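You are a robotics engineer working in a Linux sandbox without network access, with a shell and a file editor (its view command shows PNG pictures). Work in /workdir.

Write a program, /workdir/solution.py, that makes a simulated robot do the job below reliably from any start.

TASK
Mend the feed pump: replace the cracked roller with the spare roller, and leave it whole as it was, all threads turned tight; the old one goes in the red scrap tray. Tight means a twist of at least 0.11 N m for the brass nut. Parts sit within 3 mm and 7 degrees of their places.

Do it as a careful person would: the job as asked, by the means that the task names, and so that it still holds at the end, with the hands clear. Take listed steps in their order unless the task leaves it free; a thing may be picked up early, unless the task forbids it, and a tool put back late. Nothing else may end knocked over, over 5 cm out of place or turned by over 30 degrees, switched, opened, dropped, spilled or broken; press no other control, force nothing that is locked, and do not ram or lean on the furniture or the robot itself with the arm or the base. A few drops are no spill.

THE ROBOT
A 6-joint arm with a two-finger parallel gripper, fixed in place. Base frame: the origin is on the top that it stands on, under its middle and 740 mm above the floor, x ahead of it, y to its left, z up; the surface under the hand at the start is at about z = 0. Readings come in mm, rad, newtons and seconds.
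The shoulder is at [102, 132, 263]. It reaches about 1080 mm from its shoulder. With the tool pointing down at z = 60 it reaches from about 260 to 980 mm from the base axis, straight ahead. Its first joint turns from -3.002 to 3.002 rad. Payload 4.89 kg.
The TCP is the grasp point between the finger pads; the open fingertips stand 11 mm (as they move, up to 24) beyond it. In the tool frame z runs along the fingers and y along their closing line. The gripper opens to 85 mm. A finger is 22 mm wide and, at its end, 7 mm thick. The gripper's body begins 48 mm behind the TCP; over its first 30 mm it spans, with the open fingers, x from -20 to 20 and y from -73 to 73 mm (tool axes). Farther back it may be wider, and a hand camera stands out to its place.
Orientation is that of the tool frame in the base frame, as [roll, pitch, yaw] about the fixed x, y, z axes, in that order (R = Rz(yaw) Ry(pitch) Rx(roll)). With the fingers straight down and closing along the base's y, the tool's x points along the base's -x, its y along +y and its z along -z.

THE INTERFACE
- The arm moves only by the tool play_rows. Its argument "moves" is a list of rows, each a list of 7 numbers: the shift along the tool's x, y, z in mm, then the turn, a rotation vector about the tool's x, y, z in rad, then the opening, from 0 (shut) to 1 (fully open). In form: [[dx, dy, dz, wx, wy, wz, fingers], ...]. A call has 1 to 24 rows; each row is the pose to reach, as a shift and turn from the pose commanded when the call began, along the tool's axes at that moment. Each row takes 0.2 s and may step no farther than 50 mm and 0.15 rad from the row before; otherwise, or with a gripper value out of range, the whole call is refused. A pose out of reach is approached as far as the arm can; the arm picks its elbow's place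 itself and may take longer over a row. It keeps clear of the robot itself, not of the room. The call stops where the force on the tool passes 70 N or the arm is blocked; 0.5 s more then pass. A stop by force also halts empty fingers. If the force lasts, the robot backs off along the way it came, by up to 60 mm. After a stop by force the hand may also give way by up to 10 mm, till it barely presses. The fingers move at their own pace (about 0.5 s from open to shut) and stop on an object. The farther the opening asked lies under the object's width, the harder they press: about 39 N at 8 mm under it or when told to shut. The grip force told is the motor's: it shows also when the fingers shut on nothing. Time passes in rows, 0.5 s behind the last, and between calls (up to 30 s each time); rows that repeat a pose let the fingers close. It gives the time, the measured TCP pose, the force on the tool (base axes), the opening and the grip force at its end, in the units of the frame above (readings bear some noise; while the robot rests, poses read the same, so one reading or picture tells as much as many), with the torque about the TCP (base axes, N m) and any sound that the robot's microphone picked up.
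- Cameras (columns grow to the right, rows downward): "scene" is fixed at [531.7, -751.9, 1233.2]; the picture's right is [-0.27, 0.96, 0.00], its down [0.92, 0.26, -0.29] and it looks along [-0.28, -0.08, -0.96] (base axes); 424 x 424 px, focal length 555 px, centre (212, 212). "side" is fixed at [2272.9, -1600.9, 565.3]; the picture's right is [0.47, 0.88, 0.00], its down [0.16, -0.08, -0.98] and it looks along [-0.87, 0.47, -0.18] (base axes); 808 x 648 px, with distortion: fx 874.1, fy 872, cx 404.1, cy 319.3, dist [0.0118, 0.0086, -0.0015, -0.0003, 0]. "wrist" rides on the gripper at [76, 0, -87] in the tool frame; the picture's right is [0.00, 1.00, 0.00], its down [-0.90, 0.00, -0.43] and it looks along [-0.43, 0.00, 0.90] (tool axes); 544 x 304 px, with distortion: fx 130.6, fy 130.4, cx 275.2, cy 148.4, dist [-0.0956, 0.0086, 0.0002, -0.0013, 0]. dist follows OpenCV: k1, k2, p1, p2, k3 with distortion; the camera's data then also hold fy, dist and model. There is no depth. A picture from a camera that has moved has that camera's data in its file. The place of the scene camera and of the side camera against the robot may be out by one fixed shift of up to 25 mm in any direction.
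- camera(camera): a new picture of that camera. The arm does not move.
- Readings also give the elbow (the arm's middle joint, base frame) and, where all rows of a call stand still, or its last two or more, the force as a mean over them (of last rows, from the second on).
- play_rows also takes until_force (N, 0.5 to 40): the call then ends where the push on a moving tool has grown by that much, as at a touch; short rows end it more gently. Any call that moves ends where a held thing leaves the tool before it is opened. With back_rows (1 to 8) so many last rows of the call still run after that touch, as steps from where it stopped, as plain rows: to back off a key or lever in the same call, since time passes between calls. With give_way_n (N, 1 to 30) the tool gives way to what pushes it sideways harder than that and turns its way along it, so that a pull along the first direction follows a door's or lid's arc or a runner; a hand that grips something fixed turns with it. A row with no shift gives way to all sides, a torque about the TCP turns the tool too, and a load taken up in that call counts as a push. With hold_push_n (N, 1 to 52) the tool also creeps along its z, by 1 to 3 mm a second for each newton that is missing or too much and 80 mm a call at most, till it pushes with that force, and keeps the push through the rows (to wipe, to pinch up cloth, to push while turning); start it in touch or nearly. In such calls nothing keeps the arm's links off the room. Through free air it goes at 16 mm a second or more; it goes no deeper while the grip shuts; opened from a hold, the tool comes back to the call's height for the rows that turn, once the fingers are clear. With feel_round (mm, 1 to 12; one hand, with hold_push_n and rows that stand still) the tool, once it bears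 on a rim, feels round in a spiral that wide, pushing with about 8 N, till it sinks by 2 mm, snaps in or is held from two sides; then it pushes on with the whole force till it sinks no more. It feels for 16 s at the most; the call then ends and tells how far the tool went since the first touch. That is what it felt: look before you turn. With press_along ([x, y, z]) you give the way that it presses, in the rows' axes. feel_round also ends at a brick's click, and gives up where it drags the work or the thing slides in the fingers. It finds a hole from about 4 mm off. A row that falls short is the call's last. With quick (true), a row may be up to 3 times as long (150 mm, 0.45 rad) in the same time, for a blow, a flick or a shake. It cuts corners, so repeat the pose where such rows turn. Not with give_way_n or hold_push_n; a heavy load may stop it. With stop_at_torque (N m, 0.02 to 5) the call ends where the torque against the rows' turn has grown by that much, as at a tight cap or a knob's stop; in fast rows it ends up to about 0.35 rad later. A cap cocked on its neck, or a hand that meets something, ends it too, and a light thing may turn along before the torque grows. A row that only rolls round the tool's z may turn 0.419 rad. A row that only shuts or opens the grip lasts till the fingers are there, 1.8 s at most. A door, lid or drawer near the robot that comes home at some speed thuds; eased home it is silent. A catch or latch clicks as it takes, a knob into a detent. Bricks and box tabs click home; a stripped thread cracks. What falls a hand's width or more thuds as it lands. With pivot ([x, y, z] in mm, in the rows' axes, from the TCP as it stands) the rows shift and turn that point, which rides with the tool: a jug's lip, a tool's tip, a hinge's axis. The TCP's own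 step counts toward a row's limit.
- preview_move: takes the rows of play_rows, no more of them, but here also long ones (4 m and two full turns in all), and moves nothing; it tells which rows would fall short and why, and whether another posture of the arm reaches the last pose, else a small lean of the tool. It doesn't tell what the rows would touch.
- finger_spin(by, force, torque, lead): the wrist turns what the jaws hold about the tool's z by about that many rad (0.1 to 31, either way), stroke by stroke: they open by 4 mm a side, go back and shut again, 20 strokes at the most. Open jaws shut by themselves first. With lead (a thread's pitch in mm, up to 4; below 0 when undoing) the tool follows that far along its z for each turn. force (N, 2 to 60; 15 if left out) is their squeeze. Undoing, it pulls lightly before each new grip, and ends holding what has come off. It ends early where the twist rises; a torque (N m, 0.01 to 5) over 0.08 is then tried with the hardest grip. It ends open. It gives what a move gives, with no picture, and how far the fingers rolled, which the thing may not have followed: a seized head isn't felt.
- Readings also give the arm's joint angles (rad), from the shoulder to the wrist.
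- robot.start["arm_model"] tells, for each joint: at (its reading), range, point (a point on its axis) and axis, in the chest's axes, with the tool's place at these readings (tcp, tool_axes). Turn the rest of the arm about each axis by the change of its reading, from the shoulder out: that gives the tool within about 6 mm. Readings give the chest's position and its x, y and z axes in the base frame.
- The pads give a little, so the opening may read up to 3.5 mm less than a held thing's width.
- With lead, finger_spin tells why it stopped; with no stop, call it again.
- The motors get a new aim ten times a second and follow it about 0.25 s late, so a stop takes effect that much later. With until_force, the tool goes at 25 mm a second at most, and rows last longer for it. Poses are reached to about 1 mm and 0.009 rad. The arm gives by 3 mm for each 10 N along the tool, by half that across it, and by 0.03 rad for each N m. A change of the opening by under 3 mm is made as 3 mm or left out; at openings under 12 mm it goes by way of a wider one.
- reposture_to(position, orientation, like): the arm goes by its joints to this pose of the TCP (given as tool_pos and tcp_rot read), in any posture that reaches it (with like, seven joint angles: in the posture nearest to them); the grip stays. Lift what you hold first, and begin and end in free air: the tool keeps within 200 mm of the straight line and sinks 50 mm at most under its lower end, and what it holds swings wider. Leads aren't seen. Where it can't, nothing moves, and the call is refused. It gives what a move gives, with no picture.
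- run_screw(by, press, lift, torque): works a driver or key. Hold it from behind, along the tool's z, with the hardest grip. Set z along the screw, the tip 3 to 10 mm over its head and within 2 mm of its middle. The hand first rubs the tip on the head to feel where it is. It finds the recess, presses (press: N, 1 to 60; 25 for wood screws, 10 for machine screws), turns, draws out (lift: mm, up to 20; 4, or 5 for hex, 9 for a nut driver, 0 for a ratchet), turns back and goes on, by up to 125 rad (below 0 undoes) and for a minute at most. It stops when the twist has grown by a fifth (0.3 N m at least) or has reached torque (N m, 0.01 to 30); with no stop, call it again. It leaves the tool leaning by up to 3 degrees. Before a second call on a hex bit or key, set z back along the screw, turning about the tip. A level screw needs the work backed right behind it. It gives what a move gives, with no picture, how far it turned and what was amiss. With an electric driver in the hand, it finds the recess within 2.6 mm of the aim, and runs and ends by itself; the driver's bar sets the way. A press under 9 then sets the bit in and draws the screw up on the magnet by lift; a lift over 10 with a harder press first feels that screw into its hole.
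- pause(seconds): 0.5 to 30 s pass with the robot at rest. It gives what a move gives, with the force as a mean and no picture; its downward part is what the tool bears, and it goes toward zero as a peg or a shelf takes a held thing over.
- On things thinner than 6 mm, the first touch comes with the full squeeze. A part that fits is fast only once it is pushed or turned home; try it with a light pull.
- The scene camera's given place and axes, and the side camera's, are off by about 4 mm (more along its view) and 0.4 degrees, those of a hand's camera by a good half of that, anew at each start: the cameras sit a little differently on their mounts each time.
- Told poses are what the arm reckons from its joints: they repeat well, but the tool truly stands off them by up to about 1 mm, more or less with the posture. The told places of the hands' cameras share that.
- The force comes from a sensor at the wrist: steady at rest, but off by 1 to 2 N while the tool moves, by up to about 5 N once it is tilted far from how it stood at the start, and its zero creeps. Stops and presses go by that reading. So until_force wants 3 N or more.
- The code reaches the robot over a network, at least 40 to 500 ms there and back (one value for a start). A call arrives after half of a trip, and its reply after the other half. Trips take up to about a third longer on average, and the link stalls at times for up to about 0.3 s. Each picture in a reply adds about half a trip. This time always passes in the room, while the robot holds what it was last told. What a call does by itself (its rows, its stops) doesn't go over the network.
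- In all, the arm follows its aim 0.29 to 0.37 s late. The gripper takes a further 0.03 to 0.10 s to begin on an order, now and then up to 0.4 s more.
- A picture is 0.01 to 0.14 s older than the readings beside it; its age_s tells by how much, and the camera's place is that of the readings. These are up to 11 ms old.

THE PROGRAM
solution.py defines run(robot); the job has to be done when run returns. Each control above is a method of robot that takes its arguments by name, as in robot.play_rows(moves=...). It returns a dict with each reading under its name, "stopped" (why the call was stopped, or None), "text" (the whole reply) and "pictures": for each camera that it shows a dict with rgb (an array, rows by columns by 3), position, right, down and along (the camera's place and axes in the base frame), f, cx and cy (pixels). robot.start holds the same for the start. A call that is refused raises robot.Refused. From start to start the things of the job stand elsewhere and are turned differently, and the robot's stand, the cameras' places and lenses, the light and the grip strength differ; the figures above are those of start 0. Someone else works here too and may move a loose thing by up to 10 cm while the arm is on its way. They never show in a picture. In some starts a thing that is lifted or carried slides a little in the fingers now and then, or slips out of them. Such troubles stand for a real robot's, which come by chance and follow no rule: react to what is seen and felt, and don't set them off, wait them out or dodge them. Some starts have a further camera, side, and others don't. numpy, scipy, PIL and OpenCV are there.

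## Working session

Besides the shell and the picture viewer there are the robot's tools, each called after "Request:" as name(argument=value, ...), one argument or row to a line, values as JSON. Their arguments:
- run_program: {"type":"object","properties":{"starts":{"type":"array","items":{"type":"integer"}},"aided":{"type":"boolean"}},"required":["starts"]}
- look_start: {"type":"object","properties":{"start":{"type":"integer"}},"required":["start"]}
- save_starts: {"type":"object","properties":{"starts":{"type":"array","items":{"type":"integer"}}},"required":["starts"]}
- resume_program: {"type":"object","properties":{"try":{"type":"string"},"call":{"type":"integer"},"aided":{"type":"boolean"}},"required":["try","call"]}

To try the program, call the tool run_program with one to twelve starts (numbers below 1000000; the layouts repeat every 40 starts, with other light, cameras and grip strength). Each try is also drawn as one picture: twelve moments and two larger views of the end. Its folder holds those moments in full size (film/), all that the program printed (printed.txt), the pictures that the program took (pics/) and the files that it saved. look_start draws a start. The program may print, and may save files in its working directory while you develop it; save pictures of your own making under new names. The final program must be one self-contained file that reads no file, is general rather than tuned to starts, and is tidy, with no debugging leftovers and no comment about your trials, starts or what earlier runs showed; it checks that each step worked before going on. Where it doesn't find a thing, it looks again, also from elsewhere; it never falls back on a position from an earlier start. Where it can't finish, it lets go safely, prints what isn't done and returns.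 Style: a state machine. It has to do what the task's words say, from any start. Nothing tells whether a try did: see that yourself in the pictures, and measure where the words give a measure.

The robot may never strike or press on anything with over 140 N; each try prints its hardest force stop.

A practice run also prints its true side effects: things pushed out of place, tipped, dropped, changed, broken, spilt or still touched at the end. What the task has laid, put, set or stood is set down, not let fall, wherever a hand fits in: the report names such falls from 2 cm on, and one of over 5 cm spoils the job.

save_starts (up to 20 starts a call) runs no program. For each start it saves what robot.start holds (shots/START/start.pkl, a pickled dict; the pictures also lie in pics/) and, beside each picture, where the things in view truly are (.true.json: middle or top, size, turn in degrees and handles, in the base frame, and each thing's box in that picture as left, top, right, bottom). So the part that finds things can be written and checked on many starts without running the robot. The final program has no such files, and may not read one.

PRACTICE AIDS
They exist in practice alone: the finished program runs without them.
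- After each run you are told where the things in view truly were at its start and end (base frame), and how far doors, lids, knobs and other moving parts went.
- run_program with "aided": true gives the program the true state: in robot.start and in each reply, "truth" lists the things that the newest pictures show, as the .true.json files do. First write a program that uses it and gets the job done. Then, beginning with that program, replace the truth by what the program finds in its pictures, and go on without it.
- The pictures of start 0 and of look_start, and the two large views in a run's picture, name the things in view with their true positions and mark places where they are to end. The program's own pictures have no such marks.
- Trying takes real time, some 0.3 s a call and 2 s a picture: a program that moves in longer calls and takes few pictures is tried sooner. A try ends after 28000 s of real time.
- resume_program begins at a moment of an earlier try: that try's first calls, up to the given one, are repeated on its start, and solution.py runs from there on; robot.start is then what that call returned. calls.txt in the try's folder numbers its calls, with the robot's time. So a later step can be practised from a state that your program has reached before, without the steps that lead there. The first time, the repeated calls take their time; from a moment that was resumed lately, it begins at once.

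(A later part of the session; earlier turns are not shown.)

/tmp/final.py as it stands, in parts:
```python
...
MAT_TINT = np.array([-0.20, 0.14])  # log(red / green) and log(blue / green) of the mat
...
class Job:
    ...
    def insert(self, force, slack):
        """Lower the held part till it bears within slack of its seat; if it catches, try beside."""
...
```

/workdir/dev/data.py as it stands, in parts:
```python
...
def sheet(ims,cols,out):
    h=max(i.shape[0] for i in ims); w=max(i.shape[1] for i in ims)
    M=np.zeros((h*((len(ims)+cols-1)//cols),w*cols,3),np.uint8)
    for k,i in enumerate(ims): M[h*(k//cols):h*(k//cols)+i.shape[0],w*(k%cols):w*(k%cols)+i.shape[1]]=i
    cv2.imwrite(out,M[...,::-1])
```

```bash
cd /workdir; cat dev/p3.py; cat dev/logged.py dev/hooks.py dev/drop.py
```

```text
# ---------------------------------------------------------------------------- the job

class State(Enum):
    SURVEY = "find the pump, the tray and the spare roller"
    CALIBRATE = "measure the wrist camera's mount"
    REMOVE_COVER = "take the cover off"
    REMOVE_NUT = "unscrew the brass nut"
    REMOVE_RETAINER = "lift the retainer off"
    SCRAP_ROLLER = "put the cracked roller in the scrap tray"
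    FIT_ROLLER = "fit the spare roller"
    FIT_RETAINER = "put the retainer back"
    FIT_NUT = "screw the brass nut on tight"
    FIT_COVER = "press the cover home"
    WITHDRAW = "take the hand clear"
    RECOVER = "free the hand and look round again"
    GIVE_UP = "let go safely"
    DONE = "nothing"


STEPS = [state for state in State if state not in (State.RECOVER, State.GIVE_UP)]
HIGH = 340.0
VANTAGES = ((0, 16, HIGH), (-190, -30, 220), (190, -10, 220), (0, -110, 220))
NUDGES = ((0, 0), (1.8, 0), (-1.8, 0), (0, 1.8), (0, -1.8))
TIGHTENING_TORQUE = 0.18  # some of it is lost in the fingers; 0.11 N m has to reach the nut


def above_head(pose):
    return at_height(pose, max(pose[2] + 32, STUD_TOP + 42))


class Job:
    """Each state has a method of its name, which may be begun again after a Trouble."""

    TRIES = 5

    def __init__(self, robot):
        self.robot, self.arm = robot, Arm(robot)
        self.mount, self.bench = NO_CORRECTION, None
        self.grasp = None  # what the hand holds
        self.in_doubt = None  # the loose part that was being handled
        self.pin = 0  # the one that bore the cracked roller

    def run(self):
        state, step, troubles = STEPS[0], 0, 0
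        while state is not State.DONE:
            try:
                getattr(self, state.name.lower())()
            except (Trouble, self.robot.Refused) as trouble:
                print(f"Could not {state.value}: {trouble}")
                troubles += 1
                if state is State.GIVE_UP:
                    break
                state = State.RECOVER if troubles < self.TRIES else State.GIVE_UP
                continue
            if state is State.GIVE_UP:
                break
            if state is not State.RECOVER:
                step, troubles = step + 1, 0
            state = STEPS[step]
        left = [state.value for state in STEPS[step:-1]]
        print("Not done: " + "; ".join(left) if left else "The pump is mended.")

    # ------------------------------------------------------------------------ states

    def survey(self):
        self.arm.grip(COVER.opening)
        self.bench = Bench(self.find_pump())
        self.look_round()
        self.search(SPARE)

    def calibrate(self):
        """The cover's knob, seen from all sides, tells how the camera sits on the hand."""
        knob, sightings = self.sight(COVER), []
        from_above = [(turn, CAMERA_SIDE) for turn in (-QUARTER, 0, QUARTER)]
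        for turn, back in from_above + [(turn, 0) for turn in (1.1, 0, -1.2, -2.4)]:
            yaw = self.bench.facing + turn
            self.travel(tool_pose(knob.point + about_z(yaw) @ [-back, 0, 52], yaw))
            view = self.look()
            seen = match(view, COVER, knob, 8)
            if seen.sure and seen.colour > 0.75:  # glare on the cover spoils a view
                sightings.append((view.picture, view.project(seen.place.point), seen.place.point))
        if len(sightings) < 5:
            raise Trouble("the knob is not seen from all sides")
        mount, misfit = solve_mount(sightings, COVER.seat)
        if misfit > 0.8:
            raise Trouble("the views of the knob do not agree")
        self.mount = mount

    def remove_cover(self):
        if COVER in self.bench.fitted:
            self.take(COVER, self.sight(COVER))
            self.lift_out()
            self.park()

    def remove_nut(self):
        if NUT in self.bench.fitted:
            self.take(NUT, self.sight(NUT))
            self.unscrew()
            self.lift_out()
            self.park()

    def remove_retainer(self):
        if RETAINER in self.bench.fitted:
            self.take(RETAINER, self.sight(RETAINER))
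            self.lift_out()
            self.park()

    def scrap_roller(self):
        bench = self.bench
        if CRACKED in bench.fitted:
            view = self.look_down(level(bench.pump.point, CRACKED.seat))
            rings = bench.pump.to_base(PINS[:, None] + 6.5 * circle(12) + (CRACKED.seat + ROLLER.high) * UP)
            self.pin = view.colour_at(CRACKED.colour, rings).mean(1).argmax()
            self.sight(self.rotor())
            self.take(CRACKED, self.seat(CRACKED))
            self.lift_out()
        elif not bench.in_tray(self.locate(CRACKED).point):
            self.fetch(CRACKED)
        if self.grasp:
            bench.tray = spot_tray(self.look_down(bench.tray, 150), bench.tray, 200)
            self.set_down(bench.plan_scrapping(self.grasp))
        if not bench.in_tray(self.locate(CRACKED).point):
            raise Trouble("the cracked roller is not in the tray")

    def fit_roller(self):
        if SPARE not in self.bench.fitted:
            self.sight(self.rotor())
            self.fetch(SPARE, slant=0.35)
            self.insert(force=20, slack=7)
            self.leave_fitted()
        self.check_fitted(SPARE)

    def fit_retainer(self):
        if RETAINER not in self.bench.fitted:
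            self.sight(self.rotor())
            self.fetch(RETAINER)
            self.check_grasp()
            self.insert(force=20, slack=4.2)
            self.leave_fitted()
        self.check_fitted(RETAINER)

    def fit_nut(self):
        if NUT in self.bench.fitted:
            on_stud = self.sight(NUT)
            self.take(NUT, on_stud._replace(point=on_stud.point + 4 * UP))
        else:
            self.sight(RETAINER)
            self.fetch(NUT)
            self.insert(force=6, slack=11)
        self.screw_down()
        if not any(self.arm.tighten(TIGHTENING_TORQUE) for _ in range(10)):
            raise Trouble("the nut does not come tight")
        self.leave_fitted()
        height = match(self.look(), NUT, self.seat(NUT), 7, ways=PLUMB).place.point[2] - NUT.seat
        if height > 2.5:
            self.remove_nut()
            raise Trouble("the nut jammed above its seat")
        self.check_fitted(NUT)

    def fit_cover(self):
        arm = self.arm
        if COVER in self.bench.fitted:
            self.take(COVER, self.sight(COVER))
        else:
            self.sight(NUT)
            self.fetch(COVER)
            arm.heard = ""
            self.insert(force=8, slack=7)
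        for force in (30, 50, 50):
            if "snap" not in arm.heard:
                arm.press(force)
        if "snap" not in arm.heard:
            raise Trouble("the cover does not snap home")
        self.leave_fitted()
        self.check_fitted(COVER)

    def withdraw(self):
        self.travel(self.bench.viewpoint(self.bench.pump.point, 280, self.arm.opening, None))

    def recover(self):
        self.free_hand()
        if not self.bench:
            return
        bench, part = self.bench, self.in_doubt
        bench.pump = fit_pump(self.look_round(), bench.pump) or self.find_pump()
        if part and part not in bench.loose and self.in_seat(part):
            bench.fitted.add(part)
        elif part:
            bench.fitted.discard(part)
            self.locate(part)

    def give_up(self):
        try:
            self.free_hand()
        except Trouble:
            self.arm.lower(TIP + 2, 5)
            self.arm.grip(COVER.opening)
        self.arm.move(raised(self.arm.pose, 50))

    # ------------------------------------------------------------------------ looking

    def look(self, camera="wrist"):
        picture = self.robot.camera(camera=camera)["pictures"][camera]
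        return View(picture, self.mount if camera == "wrist" else NO_CORRECTION)

    def look_down(self, point, height=45.0):
        self.travel(self.bench.viewpoint(point, height, self.arm.width, self.grasp))
        return self.look()

    def look_from_high(self, point):
        """Swing round the shoulder, above everything on the bench, till the camera is over a point."""
        arm = self.arm
        arm.move(at_height(arm.pose, max(HIGH, arm.pose[2])))
        start, goal = bearing(arm.pose), bearing(point)
        radius = min(apart(point, SHOULDER) + 60, 820)
        for angle in np.linspace(start, goal, 2 + int(abs(goal - start) / 0.8))[1:]:
            arm.move(tool_pose(level(SHOULDER, HIGH) + about_z(angle) @ [radius, 0, 0], angle + np.pi))
        return self.look()

    def find_pump(self):
        def spots():
            yield from spot_pump(self.look("scene"))[:2]
            for angle in (0, -0.5, -1.0, 0.5):
                yield from spot_pump(self.look_from_high(SHOULDER + about_z(angle) @ [480, 0, 0]))[:1]

        for spot in spots():
            view = self.look_from_high(spot)
            for point in spot_pump(view)[:1]:
                pump = fit_pump(view, Place(point, bearing(point) + QUARTER))
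                if pump and apart(point, spot) < 150:
                    return pump
        raise Trouble("the pump is not to be seen")

    def look_round(self):
        """A view of the whole mat, which shows where the tray and the nearest card stand."""
        bench = self.bench
        view = self.look_down(bench.frame.to_base(VANTAGES[0]), 0)
        bench.tray = spot_tray(view, bench.frame.to_base([200, -60, 0]), 260)
        bench.measure_card(view)
        return view

    def search(self, part):
        """Look closely at each likely spot, as seen from one side after the other."""
        bench, tried = self.bench, []
        bench.loose.pop(part, None)
        for vantage in VANTAGES:
            view = self.look_down(bench.frame.to_base(vantage), 0)
            spots = bench.likely_spots(view, part, hand_spheres(self.arm.pose, self.arm.width))
            for spot in [spot for spot in spots if all(apart(spot, other) > 6 for other in tried)][:4]:
                tried.append(spot)
                with contextlib.suppress(NoRoom):
                    if self.measure(part, spot, 80, 12):
                        return bench.loose[part]
        raise Trouble(f"the {part.name} is not to be seen")

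    def measure(self, part, point, height, reach):
        """Look down on a point from a height; tells whether the part is there, and notes its place."""
        seen = match_loose(self.look_down(point, height), part, point, self.bench.floor(point), reach)
        if seen.sure:
            self.bench.loose[part] = seen.place
        return seen.sure

    def locate(self, part):
        """Measure a loose part where it was last seen; search for it if it is not there."""
        loose = self.bench.loose
        return loose[part] if part in loose and self.measure(part, loose[part].point, 45, 8) else self.search(part)

    def seat(self, part):
        pump = self.bench.pump
        if part in (CRACKED, SPARE):
            return Place(pump.to_base(PINS[self.pin] + part.seat * UP), pump.yaw + self.pin * THIRD)
        return Place(level(pump.point, part.seat), pump.yaw)

    def rotor(self):
        return rollers_on([pin for pin in range(3) if pin != self.pin or SPARE in self.bench.fitted])

    def sight(self, part):
        """Look straight down on a part on the pump's axis, and take the pump's place from it."""
        guess = self.seat(part)
        seen = match(self.look_down(guess.point), part, guess, 12, 0.2 if part.symmetry else 0)
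        if not seen.sure:
            raise Trouble(f"the {part.name} is not to be seen in the pump")
        self.bench.pump = Place(level(seen.place.point), seen.place.yaw)
        return seen.place

    def in_seat(self, part):
        seat = self.seat(part)
        return match(self.look_down(level(self.bench.pump.point, part.seat)), part, seat, 6).sure

    def check_fitted(self, part):
        if not self.in_seat(part):
            raise Trouble(f"the {part.name} is not to be seen in its seat")
        self.in_doubt = None

    def check_grasp(self):
        """See how far the held part has turned in the fingers."""
        part, pose = self.grasp.part, self.over_seat()
        self.travel(raised(pose, 10))
        expected = self.grasp.place(np.append(self.arm.position, self.arm.pose[3:]))
        seen = match(self.look(), part, expected, 5, 0.2, PLUMB)
        self.grasp = self.grasp._replace(turn=self.grasp.turn + seen.place.yaw - expected.yaw)

    # ------------------------------------------------------------------------ handling

    def travel(self, goal):
        for corner in self.bench.route(self.arm.pose, goal, self.arm.width, self.grasp):
            self.arm.move(corner)

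    def holds(self, part):
        return not self.arm.opening and 9 < self.arm.width < 2 * part.drums[0].radius + 6

    def take(self, part, place, yaw=None, tilt=0.0, slack=0.0):
        """Grip a part, after a last look from just above it; the fingers may end short by slack."""
        arm = self.arm
        grasp, pose = grasp_of(part, place, place.yaw + QUARTER if yaw is None else yaw, tilt)
        arm.grip(part.opening)
        self.travel(above_head(pose) if part in self.bench.fitted else raised(pose, 32))
        seen = match(self.look(), part, place, 6)
        if not seen.sure or apart(seen.place.point, place.point) > 5:
            raise Trouble(f"the {part.name} is no longer where it was seen")
        arm.align(raised(pose, 18))
        if arm.lower(pose[2], 6, 3) and arm.pose[2] > pose[2] + slack:
            raise Trouble(f"the fingers met something on their way to the {part.name}")
        arm.grip(0)
        if not self.holds(part):
            raise Trouble(f"the fingers did not close on the {part.name}")
        self.grasp = grasp

    def fetch(self, part, slant=0.0):
        """Pick up a loose part. If it lies on the pump, or takes more than this slant of the hand,
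        it is first stood where it is easier to get at."""
        self.in_doubt = part
        for _ in range(4):
            place = self.locate(part)
            on_pump = self.bench.floor(place.point) >= BODY_TOP
            self.take(part, place, *self.bench.plan_grasp(part, place), slack=12 * on_pump)
            del self.bench.loose[part]
            self.arm.move(raised(self.arm.pose, 20), 10)
            if part is CRACKED or 0 <= self.grasp.tilt <= slant and not on_pump:
                return
            self.park()
        raise Trouble(f"the {part.name} cannot be taken from above")

    def unscrew(self):
        arm = self.arm
        for _ in range(12):
            arm.roll_to(-WRIST_ROLL, PITCH)
            if not arm.tug():
                return
            arm.grip(NUT.opening)
            arm.roll_to(WRIST_ROLL)
            arm.grip(0)
        raise Trouble("the nut does not come off")

    def screw_down(self):
        """Find the start of the thread under a light push, then run the nut most of the way down."""
        arm = self.arm
        arm.follow([raised(arm.pose, -1.5)] * 3)
        arm.roll_to(-WRIST_ROLL)
        for _ in range(3):
            stopped = arm.roll_to(WRIST_ROLL, PITCH, stop_at_torque=0.12)
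            if arm.tug():
                break
            arm.roll_to(-WRIST_ROLL, PITCH / 2)
        else:
            self.bench.fitted.discard(NUT)
            raise Trouble("the nut does not take the thread")
        self.bench.fitted.add(NUT)
        for _ in range(5):
            if stopped:
                break
            arm.grip(NUT.opening)
            arm.roll_to(-WRIST_ROLL)
            arm.grip(0)
            stopped = arm.roll_to(WRIST_ROLL, PITCH, stop_at_torque=0.12)

    def lift_out(self):
        arm, part = self.arm, self.grasp.part
        seated = arm.pose
        stopped = arm.follow(line(seated, raised(seated, 30), 2 if part is COVER else 4))
        if not stopped and arm.push < -8:
            arm.move(seated, 2)
            raise Trouble(f"the {part.name} sticks")
        self.bench.fitted.remove(part)
        self.in_doubt = part
        if stopped:
            raise Trouble(f"the {part.name} was lost ({stopped})")
        arm.move(at_height(seated, max(arm.pose[2], self.over_seat()[2] + 10)), 12)
        arm.move(raised(self.over_seat(), 10))

    def over_seat(self):
        """The pose in which the held part hangs over its seat, clear of the stud."""
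        part, seat = self.grasp.part, self.seat(self.grasp.part)
        yaw = seat.yaw + QUARTER
        if part.symmetry:
            yaw += wrap(-QUARTER - self.grasp.turn, part.symmetry)
        return self.grasp.pose(level(seat.point, STUD_TOP + 8 + part.rest), yaw)

    def insert(self, force, slack):
        """Lower the held part till it bears within slack of its seat; if it catches, try beside."""
        arm, part, over = self.arm, self.grasp.part, self.over_seat()
        seated = over[2] - (STUD_TOP + 8 + part.rest - part.seat)
        self.travel(raised(over, 10))
        for x, y in NUDGES:
            arm.align(over + np.append(about_z(over[3]) @ [x, y, 0], [0, 0]))
            arm.lower(seated - 4 - 0.6 * force, force)
            height = arm.position[2] - seated
            if -3 < height < slack:
                return
            arm.move(at_height(arm.pose, over[2] + 8), 8)
            if height < 0:
                break
        raise Trouble(f"the {part.name} does not go into its seat")

    def leave_fitted(self):
        arm, part, self.grasp = self.arm, self.grasp.part, None
        self.bench.fitted.add(part)
        arm.grip(part.opening)
        arm.move(above_head(arm.pose), 12)

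    def set_down(self, pose):
        arm, grasp = self.arm, self.grasp
        self.travel(raised(pose, 20))
        arm.move(raised(pose, 10), 10)
        if not arm.lower(pose[2] - 9, 4, 1.5) or not self.holds(grasp.part):
            raise Trouble(f"the {grasp.part.name} found nothing to stand on")
        self.bench.loose[grasp.part], self.grasp = grasp.place(pose), None
        arm.grip(grasp.part.opening)
        arm.move(raised(arm.pose, 32), 12)

    def park(self):
        part = self.grasp.part
        self.set_down(self.bench.plan_parking(self.grasp, self.arm.pose))
        self.locate(part)

    def free_hand(self):
        """Leave what is fast in the pump, park what is loose, and rise."""
        arm, grasp = self.arm, self.grasp
        arm.adopt_reading()
        if grasp and self.holds(grasp.part) and grasp.part not in self.bench.fitted:
            if apart(arm.pose, self.bench.pump.point) < HEAD_RADIUS:
                arm.move(at_height(arm.pose, max(arm.pose[2], self.over_seat()[2] + 10)), 6)
            self.set_down(self.bench.plan_parking(grasp, arm.pose))
        else:
            self.grasp = None
            if not arm.opening:
                arm.grip(max(arm.width + 10, SPARE.opening))
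            if self.bench and apart(arm.pose, self.bench.pump.point) < HEAD_RADIUS:
                arm.move(above_head(arm.pose), 12)
            elif arm.pose[2] < 60:
                arm.move(raised(arm.pose, 32), 12)


def run(robot):
    Job(robot).run()

import json as _json
class Logged:
    """practice only: traces all calls"""
    def __init__(s, robot):
        s._r = robot; s.start = robot.start; s.Refused = robot.Refused; s.n = 0; s.tag = ''; s.last = robot.start
        s.truth = {x['name']: x for x in robot.start.get('truth', [])}
        s.f = open('trace.txt', 'w'); s.g = open('shots.jsonl', 'w')
    def note(s, *a):
        s.f.write('   # ' + ' '.join(str(np.round(x, 2).tolist()) if isinstance(x, (np.ndarray, float, np.floating)) else str(x) for x in a) + '\n'); s.f.flush()
    def __getattr__(s, name):
        fn = getattr(s._r, name)
        def call(**kw):
            r = fn(**kw); s.n += 1
            now = {x['name']: x for x in r.get('truth', [])}
            s.truth.update(now)
            if 'tool_pos' in r: s.last = r
            if name == 'camera':
                s.g.write(_json.dumps(dict(n=s.n, tag=s.tag, cam=kw['camera'], truth=list(now.values()), tool_pos=list(s.last['tool_pos']), tcp_rot=list(s.last['tcp_rot']), width=s.last['width']), default=lambda o: np.asarray(o).tolist()) + '\n'); s.g.flush()
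                s.f.write(f'{s.n} PIC {s.tag}\n')
            elif 'tool_pos' in r:
                o = {k: v for k, v in kw.items() if k != 'moves'}
                near = ''
                R = Rotation.from_euler('xyz', r['tcp_rot']).as_matrix()
                for k in ('pump cover', 'brass nut', 'roller retainer', 'cracked roller', 'spare roller'):
                    if k in now and 'centre' in now[k]:
                        q = R.T @ (np.array(now[k]['centre']) - r['tool_pos'])
                        if np.hypot(q[0], q[1]) < 12 and abs(q[2]) < (62 if k == 'pump cover' else 30): near += f" {k.split()[0 if 'roller' in k[5:] else 1][:3]}{np.round(q,1).tolist()}y{now[k]['yaw']:.0f}t{now[k].get('tilt')}"
                snd = r.get('sound') or r.get('sounds') or ''
                s.f.write(f"{s.n} {name[:4]}{len(kw.get('moves', []))} {o or ''} t{r['time_s']:.0f} p{list(r['tool_pos'])} F{list(r.get('mean force', r['force']))} Tz{r['wrist_torque'][2]} w{r['width']} J{r['joint angles'][-1]} T{np.arccos(min(1,-R[2,2])):.2f}{near} {snd} {(r['stopped'] or '')[:90]}\n")
                extra = set(r) - {'stopped','text','time_s','tool_pos','tcp_rot','force','wrist_torque','width','grip_force','joint angles','elbow','mean force','pictures','truth','chest position','chest axes',"joints allow a turn about the tool's z of"} - {k for k in r if k.startswith('stopped in')}
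                if extra: s.f.write('      ' + str({k: r[k] for k in extra}) + '\n')
            s.f.flush()
            return r
        return call

_match = match
_R = [None]
def match(view, part, guess, reach, swing=0.0, ways=LEVEL):
    seen = _match(view, part, guess, reach, swing, ways)
    robot = _R[0]
    import sys
    who = sys._getframe(1).f_code.co_name
    if who == 'match_loose': who = sys._getframe(3).f_code.co_name + ('L' if guess.lying else 'U')
    name = {'cover': 'pump cover', 'retainer': 'roller retainer'}.get(part.name, part.name)
    err = ''
    T = robot.truth
    if T:
        if 'axis' not in robot.__dict__: robot.axis = (np.array(T['pump cover']['centre'], float), np.radians(T['pump cover']['yaw']))
        yaw0 = robot.axis[1]
        if name == 'rotor': c, y = level(robot.axis[0], 77), yaw0
        elif name in T and 'centre' in T[name]:
            c, y = np.array(T[name]['centre'], float), np.radians(T[name]['yaw'])
            if name == 'roller retainer': c = c + about_z(y) @ [0, 5.75, 0]
            if name == 'pump cover': c = c + [0, 0, 35.5]
        else: c = None
        if c is not None:
            err = f"err {np.round((seen.place.point - c) @ about_z(yaw0), 1).tolist()}"
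            if part.symmetry: err += f" yaw {np.degrees(wrap(seen.place.yaw - y, part.symmetry)):.1f}"
    robot.note('M', who, part.name.replace(' ', '_'), f"e{seen.edge:.2f} c{seen.colour:.2f} d{np.round(seen.place.point - guess.point, 1).tolist()}", err)
    return seen

_solve = solve_mount
def solve_mount(s, h):
    r = _solve(s, h); _R[0].note('MOUNT', r[0][:3], np.degrees(r[0][3:]), float(r[1])); return r

def _wrap_state(name):
    fn = getattr(Job, name)
    def call(self, *a, **k):
        self.robot.note('STATE' if name.upper() in State.__members__ else '>', name, *[getattr(x, 'name', '') for x in a[:1]]); self.robot.tag = name
        try: return fn(self, *a, **k)
        except Trouble as t:
            if name.upper() in State.__members__: self.robot.note('TROUBLE', str(t))
            raise
    setattr(Job, name, call)
for _n in [s.name.lower() for s in State if s is not State.DONE] + ['search', 'take', 'insert', 'set_down']: _wrap_state(_n)

def run(robot):
    _R[0] = robot = Logged(robot)
    Job(robot).run()

# forced drops
_rng = np.random.default_rng()
_D = dict(job=None, grasp=None, left=None, count=0)
P_DROP, MAX_DROPS, ONLY = 0.45, 4, None
_init = Job.__init__
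def _new_init(self, robot): _init(self, robot); _D['job'] = self
Job.__init__ = _new_init
_follow = Arm.follow
def _dropping(self, poses, **options):
    job = _D['job']; g = job.grasp
    import sys
    names = []; f = sys._getframe(1)
    while f: names.append(f.f_code.co_name); f = f.f_back
    carrying = g is not None and not self.opening and not options and ('travel' in names or 'lift_out' in names or 'fetch' in names) and 'align' not in names and 'take' not in names
    if carrying and _D['grasp'] is not g.offset:
        _D['grasp'] = g.offset
        _D['left'] = int(_rng.integers(2, 26)) if _rng.random() < P_DROP and _D['count'] < MAX_DROPS and (ONLY is None or g.part in ONLY) else None
    if carrying and _D['left'] is not None:
        if _D['left'] >= len(poses): _D['left'] -= len(poses)
        else:
            k = _D['left']; _D['left'] = None; _D['count'] += 1; origin, tool = self.aim
            rows = [[*map(float, [*(p[:3] - origin) @ tool, *Rotation.from_matrix(tool.T @ axes(*p[3:])).as_rotvec()]), 0.0 if i < k else (self.width + 3) / 85] for i, p in enumerate(poses[:k + 3][:24])]
            self.reading = self.robot.play_rows(moves=rows); self.adopt_reading()
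            self.reading = self.robot.play_rows(moves=[[0] * 7] * 2)
            self.robot.note('DROP', g.part.name.replace(' ', '_'), job.bench.frame.to_own(g.place(poses[min(k + 1, len(poses) - 1)]).point).round())
            return 'the held thing left the tool'
    return _follow(self, poses, **options)
Arm.follow = _dropping
```

```bash
cd /workdir; cat /tmp/wb.py; cat dev/data.py; cat /tmp/v4.py; ls runs | tail -40; ls shots | wc -l; cat dev/pv.py dev/r.py
```

```text
import sys; sys.path.insert(0,'/workdir/dev')
from data import *
exec(open('/tmp/final.py').read())
np.set_printoptions(suppress=True,precision=2,linewidth=200)
def raw(p):
    rgb=cv2.GaussianBlur(p['rgb'].astype(np.float32),(0,0),0.6); L=np.log(rgb+6); return L[...,::2]-L[...,1:2],L.mean(2)
def mat_true(p,F,tint):
    q=Camera(p,NO_CORRECTION).project(F.to_base([[x,y,0] for x in (-330,-250,-180,130,180) for y in (-200,-130,-80,0)]))
    h,w=tint.shape[:2]; ok=(q[:,0]>2)&(q[:,0]<w-2)&(q[:,1]>2)&(q[:,1]<(h-2 if h>400 else 170))
    return np.median(lookup(tint,q[ok]),0) if ok.sum()>4 else None
items=[]
for r in sorted(glob.glob('/workdir/runs/01[0-9]_*')):
    s=int(r.split('start')[1]); T={x['name']:x for x in json.load(open(f'/workdir/shots/{s%40}/pics/000_scene.true.json'))['things']}
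    F=Place(level(T['pump cover']['centre']),np.radians(T['pump cover']['yaw']))
    if any(i[0]==s for i in items): continue
    try: D=load(r)
    except Exception: continue
    items.append((s,F,[d['pic'] for d in D if d['cam']=='scene'][:1],[d['pic'] for d in D if d['cam']=='wrist']))
import pickle; pickle.dump([(s,tuple(F),a,b[:4]+b[4::6]) for s,F,a,b in items],open('/tmp/wb.pkl','wb'))
G=[];S=[];M=[]
for s,F,sc,wr in items:
    t,l=raw(wr[1]); m=mat_true(wr[1],F,t)
    if m is None: continue
    G.append([*(m-np.median(t[255:,235:315].reshape(-1,2),0)),*(m-np.median(t.reshape(-1,2),0)),*m])
    for p in sc:
        t,l=raw(p); m=mat_true(p,F,t)
        if m is not None: S.append([*(m-np.median(t.reshape(-1,2),0)),*m])
for n,A in (('wrist mat-gripper, mat-median, mat',G),('scene mat-median, mat',S)):
    A=np.array(A); print(n,len(A)); print(np.percentile(A,[0,10,50,90,100],axis=0))
import json,glob,numpy as np,cv2
def load(run,tags=None):
    out=[]
    files=sorted([f[:-4] for f in glob.glob(run+'/pics/*.png') if '/000_' not in f],key=lambda f:int(f.split('/')[-1].split('_')[0]))
    for l,f in zip(open(run+'/shots.jsonl'),files):
        d=json.loads(l)
        if tags and d['tag'] not in tags: continue
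        p=json.load(open(f+'.json')); p['rgb']=cv2.imread(f+'.png')[...,::-1].copy()
        d['pic']=p; d['T']={x['name']:x for x in d['truth']}; d['run']=run; out.append(d)
    return out
RUNS=[r for r in sorted(glob.glob('/workdir/runs/010_*')) if '67' not in r]+['/workdir/runs/009_start1','/workdir/runs/009_start3']
def sheet(ims,cols,out):
    h=max(i.shape[0] for i in ims); w=max(i.shape[1] for i in ims)
    M=np.zeros((h*((len(ims)+cols-1)//cols),w*cols,3),np.uint8)
    for k,i in enumerate(ims): M[h*(k//cols):h*(k//cols)+i.shape[0],w*(k%cols):w*(k%cols)+i.shape[1]]=i
    cv2.imwrite(out,M[...,::-1])
import sys,time,pickle; sys.path.insert(0,'/workdir/dev')
from data import *
exec(''.join(open(f'/workdir/dev/p{k}.py').read() for k in (1,2,3)))
H=pickle.load(open('/tmp/H.pkl','rb'))
for r,d in H:
    t0=time.time()
    v=View(d['pic']); c=np.array(d['T']['pump cover']['centre']); yaw=np.radians(d['T']['pump cover']['yaw']); t=np.array(d['T']['red scrap tray inside']['top'])
    point=spot_pump(v)[0]; b=fit_pump(v,Place(point,np.angle(complex(*(point - SHOULDER)[:2])) + QUARTER))
    B=Bench(b); B.tray=spot_tray(v,B.frame.to_base([200,-60,0]),260); B.measure_card(v)
    tp=d.get('tool_pos'); 
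    pose=tool_pose(v.eye-about_z(yaw+QUARTER)@[76,0,87],yaw+QUARTER)
    sp=np.array(d['T']['spare roller']['centre']) if 'spare roller' in d['T'] else np.zeros(3)
    L=[int(apart(p,sp)) for p in B.likely_spots(v,SPARE,hand_spheres(pose,45))]
    print(r[-2:],np.round((b.point-c)@about_z(yaw))[:2],round(np.degrees(wrap(b.yaw-yaw)),1),'tray',np.round((B.tray-t)@about_z(yaw))[:2],'foot',B.card_foot,L[:5],round(time.time()-t0,1))
010_start52
010_start56
010_start65
010_start67
010_start69
010_start71
011_start19
011_start3
012_start14
012_start17
012_start19
012_start28
012_start30
012_start33
012_start35
012_start8
013_start14
013_start20
013_start28
013_start30
013_start33
013_start8
014_start11
014_start12
014_start14
014_start17
014_start35
014_start5
014_start6
014_start9
015_start100
015_start101
015_start102
015_start103
015_start104
015_start105
015_start106
015_start107
015_start108
015_start109
40
import sys; sys.path.insert(0,'/workdir/dev')
from data import *
# pv.py run:call ... -> /tmp/a.png
ims=[]
for a in sys.argv[1:]:
    r,n=a.split(':'); d=min(load('/workdir/runs/'+r),key=lambda d:abs(d['n']-int(n)))
    im=cv2.resize(d['pic']['rgb'][20:240,135:415],None,fx=1.6,fy=1.6,interpolation=cv2.INTER_CUBIC); cv2.putText(im,a,(5,15),0,0.5,(255,0,0),1); ims.append(im)
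sheet(ims,4,'/tmp/a.png')
import sys,glob,re,numpy as np
# summary of logged runs: r.py 012
for r in sorted(glob.glob(f'/workdir/runs/{sys.argv[1]}_*'),key=lambda r:int(r.split('start')[1])):
    L=open(r+'/trace.txt').read().split('\n'); o=[]; st=''; n=0
    low=[]; big=[]
    for l in L:
        m=re.match(r'(\d+) ',l)
        if m: n=int(m.group(1))
        if '# MOUNT' in l: o.append('fit'+l.split()[-1])
        if '# TROUBLE' in l: o.append(f'[{n}:{l[13:70]}]')
        if "'thud'" in l or 'crack' in l and 'heard' in l: o.append(f'{n}:{l.strip()[:40]}')
        m=re.match(r'\s+# M (\w+) (\w+) e([\d.]+) c([\d.]+) d\[(.*?)\]\s*(?:err \[(.*?)\])?',l)
        if m and not m.group(1).endswith('L'):
            e,c=float(m.group(3)),float(m.group(4))
            if e<0.24 or c<0.6: low.append(f'{n}:{m.group(1)}/{m.group(2)[:5]} e{e} c{c}')
            elif m.group(6) and m.group(1) not in('calibrate','searchU') and n>30:
                v=np.array(eval(m.group(6)))
                if np.hypot(*v[:2])>2: big.append(f'{n}:{m.group(1)}/{m.group(2)[:5]}{v[:2].tolist()}')
    T=open(r+'/trace.txt').read()
    nud=[len(re.findall(r'until_force.*stopped',s.split('# STATE')[0])) for s in T.split('# > insert')[1:]]
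    print(r.split('start')[1],*o,'ins',nud,'spin',re.findall(r"'fingers rolled': ([\d.-]+)",T),'snap' if "'snap'" in T else 'NOSNAP','LOW' if low else '',*low[:6],'BIG' if big else '',*big[:4])
    import json; last={}; push=[]
    for l in open(r+'/shots.jsonl'):
        d=json.loads(l)
        for x in d['truth']:
            if 'leaflet' in x['name']:
                k=x['name']
                if k in last and last[k][0]!=x['centre']:
                    dd=float(np.hypot(*(np.array(last[k][0])-x['centre'])[:2]))
                    if dd>0: push.append(f"{k[:4]}{last[k][1]}-{d['n']}:{dd:.0f}")
                last[k]=(x['centre'],d['n'])
    print('    ',open(r+'/printed.txt').read().strip().split('\n')[-1][:60],'calls',n,*push)
```

```bash
cd /workdir; sed -i "s/    t,l=raw(wr\[1\]); m=mat_true/    if len(wr)<2: continue\n    t,l=raw(wr[1]); m=mat_true/" /tmp/wb.py; python3 /tmp/wb.py
```

```text
wrist mat-gripper, mat-median, mat 35
[[-0.26  0.2  -0.22  0.15 -0.24  0.07]
 [-0.24  0.21 -0.21  0.16 -0.23  0.1 ]
 [-0.22  0.23 -0.2   0.17 -0.21  0.14]
 [-0.21  0.24 -0.19  0.19 -0.16  0.17]
 [-0.19  0.26 -0.18  0.19 -0.15  0.19]]
scene mat-median, mat 24
[[-0.21  0.08 -0.24  0.06]
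 [-0.2   0.14 -0.23  0.07]
 [-0.19  0.17 -0.2   0.13]
 [-0.12  0.18 -0.14  0.17]
 [-0.03  0.19 -0.12  0.21]]
```

Request:
save_starts(
  starts=[200,201,202,203,204,205,206,207,208,209,210,211,212,213,214,215,216,217,218,219],
)

```text
shots/200: start.pkl, pics/000_scene.true.json, pics/000_wrist.true.json, pics/000_side.true.json
shots/201: start.pkl, pics/000_scene.true.json, pics/000_wrist.true.json, pics/000_side.true.json
shots/202: start.pkl, pics/000_scene.true.json, pics/000_wrist.true.json, pics/000_side.true.json
shots/203: start.pkl, pics/000_scene.true.json, pics/000_wrist.true.json, pics/000_side.true.json
shots/204: start.pkl, pics/000_scene.true.json, pics/000_wrist.true.json, pics/000_side.true.json
shots/205: start.pkl, pics/000_scene.true.json, pics/000_wrist.true.json, pics/000_side.true.json
shots/206: start.pkl, pics/000_scene.true.json, pics/000_wrist.true.json, pics/000_side.true.json
shots/207: start.pkl, pics/000_scene.true.json, pics/000_wrist.true.json, pics/000_side.true.json
shots/208: start.pkl, pics/000_scene.true.json, pics/000_wrist.true.json, pics/000_side.true.json
shots/209: start.pkl, pics/000_scene.true.json, pics/000_wrist.true.json, pics/000_side.true.json
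shots/210: start.pkl, pics/000_scene.true.json, pics/000_wrist.true.json, pics/000_side.true.json
shots/211: start.pkl, pics/000_scene.true.json, pics/000_wrist.true.json, pics/000_side.true.json
shots/212: start.pkl, pics/000_scene.true.json, pics/000_wrist.true.json, pics/000_side.true.json
shots/213: start.pkl, pics/000_scene.true.json, pics/000_wrist.true.json, pics/000_side.true.json
shots/214: start.pkl, pics/000_scene.true.json, pics/000_wrist.true.json, pics/000_side.true.json
shots/215: start.pkl, pics/000_scene.true.json, pics/000_wrist.true.json, pics/000_side.true.json
shots/216: start.pkl, pics/000_scene.true.json, pics/000_wrist.true.json, pics/000_side.true.json
shots/217: start.pkl, pics/000_scene.true.json, pics/000_wrist.true.json, pics/000_side.true.json
shots/218: start.pkl, pics/000_scene.true.json, pics/000_wrist.true.json, pics/000_side.true.json
shots/219: start.pkl, pics/000_scene.true.json, pics/000_wrist.true.json, pics/000_side.true.json
```

```bash
cd /workdir; ls runs/015_start101/pics; cat runs/015_start101/trace.txt | head -20; cat > /tmp/wb2.py <<'E'
import sys,glob,json,pickle; sys.path.insert(0,'/workdir/dev')
from data import *
exec(open('/tmp/final.py').read())
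np.set_printoptions(suppress=True,precision=2,linewidth=200)
def raw(rgb):
    rgb=cv2.GaussianBlur(rgb.astype(np.float32),(0,0),0.6); L=np.log(rgb+6); return L[...,::2]-L[...,1:2],L.mean(2)
rows=[]
for f in sorted(glob.glob('/workdir/shots/*/pics/000_wrist.png'))+sorted(glob.glob('/workdir/runs/015*/pics/000_wrist.png')):
    im=cv2.imread(f)[...,::-1]; t,l=raw(im)
    sc=cv2.imread(f.replace('wrist','scene'))[...,::-1]; t2,l2=raw(sc)
    rows.append((f.split('/')[3],*np.median(t[255:,235:315].reshape(-1,2),0),*np.median(t.reshape(-1,2),0),*np.median(t2.reshape(-1,2),0),np.median(im),np.median(sc)))
A=np.array([r[1:] for r in rows])
print(np.percentile(A,[0,5,25,50,75,95,100],axis=0))
for r in rows:
    if np.hypot(*r[1:3])>0.15 or np.hypot(*r[5:7])>0.15 or '101' in r[0]: print(r[0],np.array(r[1:]))
E
python3 /tmp/wb2.py
```

```text
000_scene.json
000_scene.png
000_side.json
000_side.png
000_wrist.json
000_wrist.png
002_scene.json
002_scene.png
006_wrist.json
006_wrist.png
011_wrist.json
011_wrist.png
015_wrist.json
015_wrist.png
019_wrist.json
019_wrist.png
022_wrist.json
022_wrist.png
026_wrist.json
026_wrist.png
033_scene.json
033_scene.png
036_wrist.json
036_wrist.png
042_wrist.json
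042_wrist.png
045_wrist.json
045_wrist.png
049_wrist.json
049_wrist.png
053_wrist.json
053_wrist.png
057_wrist.json
057_wrist.png
064_scene.json
064_scene.png
067_wrist.json
067_wrist.png
073_wrist.json
073_wrist.png
076_wrist.json
076_wrist.png
080_wrist.json
080_wrist.png
084_wrist.json
084_wrist.png
087_wrist.json
087_wrist.png
091_wrist.json
091_wrist.png
097_wrist.json
097_wrist.png
101_wrist.json
101_wrist.png
103_scene.json
103_scene.png
109_wrist.json
109_wrist.png
114_wrist.json
114_wrist.png
118_wrist.json
118_wrist.png
121_wrist.json
121_wrist.png
125_wrist.json
125_wrist.png
128_wrist.json
128_wrist.png
132_wrist.json
132_wrist.png
138_wrist.json
138_wrist.png
141_wrist.json
141_wrist.png
143_scene.json
143_scene.png
149_wrist.json
149_wrist.png
153_wrist.json
153_wrist.png
157_wrist.json
157_wrist.png
160_wrist.json
160_wrist.png
164_wrist.json
164_wrist.png
167_wrist.json
167_wrist.png
   # STATE survey
1 play2  t2 p[500.1, -359.5, 338.8] F[0.0, 0.0, -0.03] Tz0.0 w41.9 J-0.923 T0.00  
2 PIC survey
3 play1  t3 p[500.0, -359.5, 339.5] F[0.1, -0.2, 0.3] Tz0.0 w41.9 J-0.923 T0.00  
4 play14  t7 p[215.4, -805.0, 339.3] F[-0.1, 0.0, 0.0] Tz-0.01 w41.9 J-0.166 T0.00  
5 PIC survey
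6 play1  t10 p[215.5, -805.0, 339.2] F[-0.03, 0.08, 0.24] Tz-0.01 w41.9 J-0.168 T0.00  
7 play14  t13 p[476.9, -343.4, 339.9] F[-0.2, -0.4, 0.0] Tz0.0 w41.9 J-0.246 T0.01  
8 play10  t16 p[599.3, 0.6, 339.2] F[-0.2, 0.2, 0.3] Tz0.0 w41.9 J-0.251 T0.00  
9 PIC survey
10 play1  t18 p[599.2, 0.4, 339.2] F[-0.03, -0.04, 0.44] Tz0.01 w41.9 J-0.251 T0.00  
11 play8  t21 p[857.4, -187.7, 339.2] F[-0.1, 0.2, 0.2] Tz0.0 w41.9 J-0.168 T0.01  
12 PIC survey
13 play1  t24 p[857.7, -187.5, 339.4] F[0.07, 0.14, 0.1] Tz-0.01 w41.9 J-0.168 T0.01  
14 play9  t26 p[533.0, -259.0, 340.0] F[0.1, -0.1, 0.4] Tz-0.01 w41.9 J-0.253 T0.01  
15 PIC survey
16 play1  t28 p[533.4, -258.6, 339.8] F[0.11, -0.01, 0.31] Tz0.0 w41.9 J-0.251 T0.00  
17 play8  t31 p[730.1, -472.7, 339.9] F[-0.5, 0.2, 0.3] Tz0.0 w41.9 J-0.162 T0.00  
18 PIC survey
19 play1  t34 p[730.0, -472.5, 339.8] F[-0.4, 0.01, 0.2] Tz-0.01 w41.9 J-0.162 T0.00  
[[ -0.24  -0.25  -0.21  -0.17  -0.17  -0.15  68.    87.  ]
 [ -0.1   -0.21  -0.06  -0.14  -0.11  -0.1   84.8   90.45]
 [ -0.03  -0.16  -0.02  -0.1   -0.06  -0.05 103.   102.  ]
 [  0.    -0.13  -0.    -0.07  -0.02  -0.02 114.   116.  ]
 [  0.03  -0.1    0.02  -0.04   0.02   0.01 126.75 128.5 ]
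 [  0.09  -0.06   0.05  -0.01   0.04   0.03 146.55 140.  ]
 [  0.11  -0.02   0.07   0.02   0.12   0.05 207.   168.  ]]
0 [ -0.03  -0.17   0.02  -0.1   -0.06  -0.02 120.    98.  ]
11 [ 0.11 -0.25  0.05 -0.11  0.03 -0.11 91.   95.  ]
13 [ -0.02  -0.15   0.02  -0.08  -0.    -0.02 119.   123.  ]
20 [  0.08  -0.21   0.05  -0.15   0.04  -0.09 112.    95.  ]
204 [  0.01  -0.19   0.05  -0.16   0.02  -0.08 148.   131.  ]
206 [  0.08  -0.18   0.06  -0.13  -0.06  -0.01  91.   116.  ]
208 [  0.    -0.2    0.01  -0.11   0.03  -0.09 112.   137.  ]
209 [  0.05  -0.16   0.02  -0.11   0.04  -0.1  114.   121.  ]
21 [  0.1   -0.21   0.05  -0.11   0.12  -0.15  94.   108.  ]
211 [ -0.03  -0.16   0.    -0.09   0.02  -0.07 151.   136.  ]
212 [  0.02  -0.18   0.02  -0.12  -0.14  -0.02 133.   127.  ]
213 [ -0.12  -0.13  -0.06  -0.07   0.01  -0.08 115.    93.  ]
214 [ -0.03  -0.15  -0.02  -0.08  -0.08  -0.   207.   137.  ]
215 [ -0.01  -0.23   0.01  -0.17  -0.04  -0.07 118.   117.  ]
218 [ -0.01  -0.16   0.    -0.11   0.    -0.05 119.   118.  ]
219 [ 0.04 -0.17  0.01 -0.07  0.02 -0.09 98.   97.  ]
25 [  0.02  -0.17   0.03  -0.1   -0.07   0.   113.   129.  ]
27 [  0.06  -0.1    0.01   0.01  -0.17   0.04 115.   116.  ]
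29 [ -0.09  -0.13  -0.08  -0.11   0.06  -0.13  88.   106.  ]
33 [  0.1   -0.21   0.04  -0.07   0.04  -0.04 131.   136.  ]
35 [ -0.04  -0.15  -0.03  -0.08  -0.09  -0.01 102.   102.  ]
4 [ -0.05  -0.15  -0.    -0.1   -0.11  -0.04 113.   104.  ]
9 [  0.06  -0.19   0.04  -0.13   0.04  -0.06 119.   115.  ]
015_start100 [  0.1   -0.21   0.07  -0.16   0.04  -0.12 127.   120.  ]
015_start101 [ -0.24  -0.02  -0.21   0.02  -0.03  -0.01 147.   138.  ]
015_start105 [  0.    -0.07  -0.03   0.02  -0.15   0.05 106.   110.  ]
015_start108 [  0.    -0.18  -0.    -0.13  -0.02  -0.09 123.   102.  ]
```

```bash
cd /workdir; cat > /tmp/wb3.py <<'E'
import sys,glob,json,pickle; sys.path.insert(0,'/workdir/dev')
from data import *
exec(open('/tmp/final.py').read())
np.set_printoptions(suppress=True,precision=2,linewidth=200)
def raw(rgb):
    rgb=cv2.GaussianBlur(rgb.astype(np.float32),(0,0),0.6); L=np.log(rgb+6); return L[...,::2]-L[...,1:2],L.mean(2)
def bal(tint,light,seed,spreads):
    m=seed
    for spread in spreads:
        mat=(np.linalg.norm(tint-m,axis=2)<spread)&(light>np.median(light))
        if mat.sum()>200: m=np.median(tint[mat],axis=0)
    return m
for r in sorted(glob.glob('/workdir/runs/015*'))+sorted(glob.glob('/workdir/runs/013*')):
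    rows=[]
    for f in sorted(glob.glob(r+'/pics/*_wrist.png'))[2::2]:
        t,l=raw(cv2.imread(f)[...,::-1]); g=np.median(t[255:,235:315].reshape(-1,2),0); md=np.median(t.reshape(-1,2),0)
        rows.append([*g,*md,*bal(t,l,MAT_TINT,(.16,.08,.06)),*bal(t,l,g+[-.22,.23],(.12,.08,.06))])
    A=np.array(rows); print(r[-3:],np.median(A,0),np.ptp(A,axis=0))
E
python3 /tmp/wb3.py; python3 - <<'E'
import cv2,glob,numpy as np,sys
sys.path.insert(0,'/workdir/dev')
from data import *
fs=['/workdir/runs/015_start101/pics/019_wrist.png']+sorted(glob.glob('/workdir/runs/015_start100/pics/*_wrist.png'))[3::14][:3]
ims=[cv2.imread(f)[...,::-1].copy() for f in fs]
for i in ims: cv2.rectangle(i,(235,255),(315,303),(255,0,0),1)
sheet(ims,2,'/tmp/a.png')
E
```

```text
100 [ 0.1  -0.17  0.06 -0.1  -0.13  0.07 -0.13  0.07] [0.08 0.15 0.19 0.13 0.01 0.   0.01 0.  ]
101 [-0.28 -0.   -0.2   0.03 -0.18  0.04 -0.5   0.21] [0.08 0.08 0.02 0.06 0.04 0.07 0.23 0.18]
102 [ 0.05 -0.07  0.01 -0.02 -0.17  0.14 -0.17  0.14] [0.11 0.12 0.19 0.13 0.01 0.01 0.01 0.01]
103 [ 0.05 -0.11  0.01 -0.05 -0.17  0.11 -0.17  0.11] [0.09 0.16 0.19 0.15 0.   0.01 0.08 0.15]
104 [ 0.05 -0.1   0.01 -0.04 -0.17  0.12 -0.17  0.12] [0.08 0.15 0.18 0.14 0.01 0.01 0.01 0.01]
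105 [-0.01 -0.01 -0.03  0.03 -0.22  0.19 -0.22  0.19] [0.13 0.14 0.18 0.14 0.01 0.01 0.08 0.16]
106 [ 0.   -0.06 -0.03 -0.01 -0.2   0.14 -0.2   0.14] [0.12 0.15 0.19 0.16 0.01 0.01 0.11 0.16]
107 [ 0.   -0.07 -0.02 -0.02 -0.2   0.13 -0.2   0.13] [0.15 0.15 0.19 0.15 0.01 0.   0.09 0.15]
108 [ 0.   -0.13 -0.01 -0.06 -0.21  0.1  -0.21  0.1 ] [0.19 0.16 0.2  0.19 0.01 0.   0.09 0.16]
109 [ 0.02 -0.06 -0.02 -0.   -0.2   0.15 -0.2   0.15] [0.14 0.14 0.19 0.17 0.01 0.01 0.07 0.15]
t14 [ 0.01 -0.03 -0.02  0.02 -0.21  0.17 -0.21  0.17] [0.14 0.16 0.19 0.16 0.01 0.01 0.08 0.16]
t20 [ 0.07 -0.15  0.04 -0.1  -0.15  0.07 -0.15  0.07] [0.1  0.17 0.19 0.15 0.01 0.01 0.08 0.15]
t28 [ 0.07 -0.1   0.02 -0.04 -0.17  0.13 -0.17  0.13] [0.18 0.15 0.21 0.19 0.01 0.01 0.2  0.13]
t30 [ 0.   -0.04 -0.03  0.01 -0.22  0.17 -0.22  0.17] [0.14 0.17 0.2  0.17 0.01 0.01 0.08 0.16]
t33 [ 0.07 -0.1   0.03 -0.04 -0.15  0.11 -0.15  0.11] [0.08 0.12 0.21 0.17 0.01 0.01 0.01 0.01]
rt8 [-0.02 -0.05 -0.03 -0.02 -0.23  0.16 -0.23  0.16] [0.08 0.14 0.2  0.15 0.01 0.01 0.07 0.14]
```

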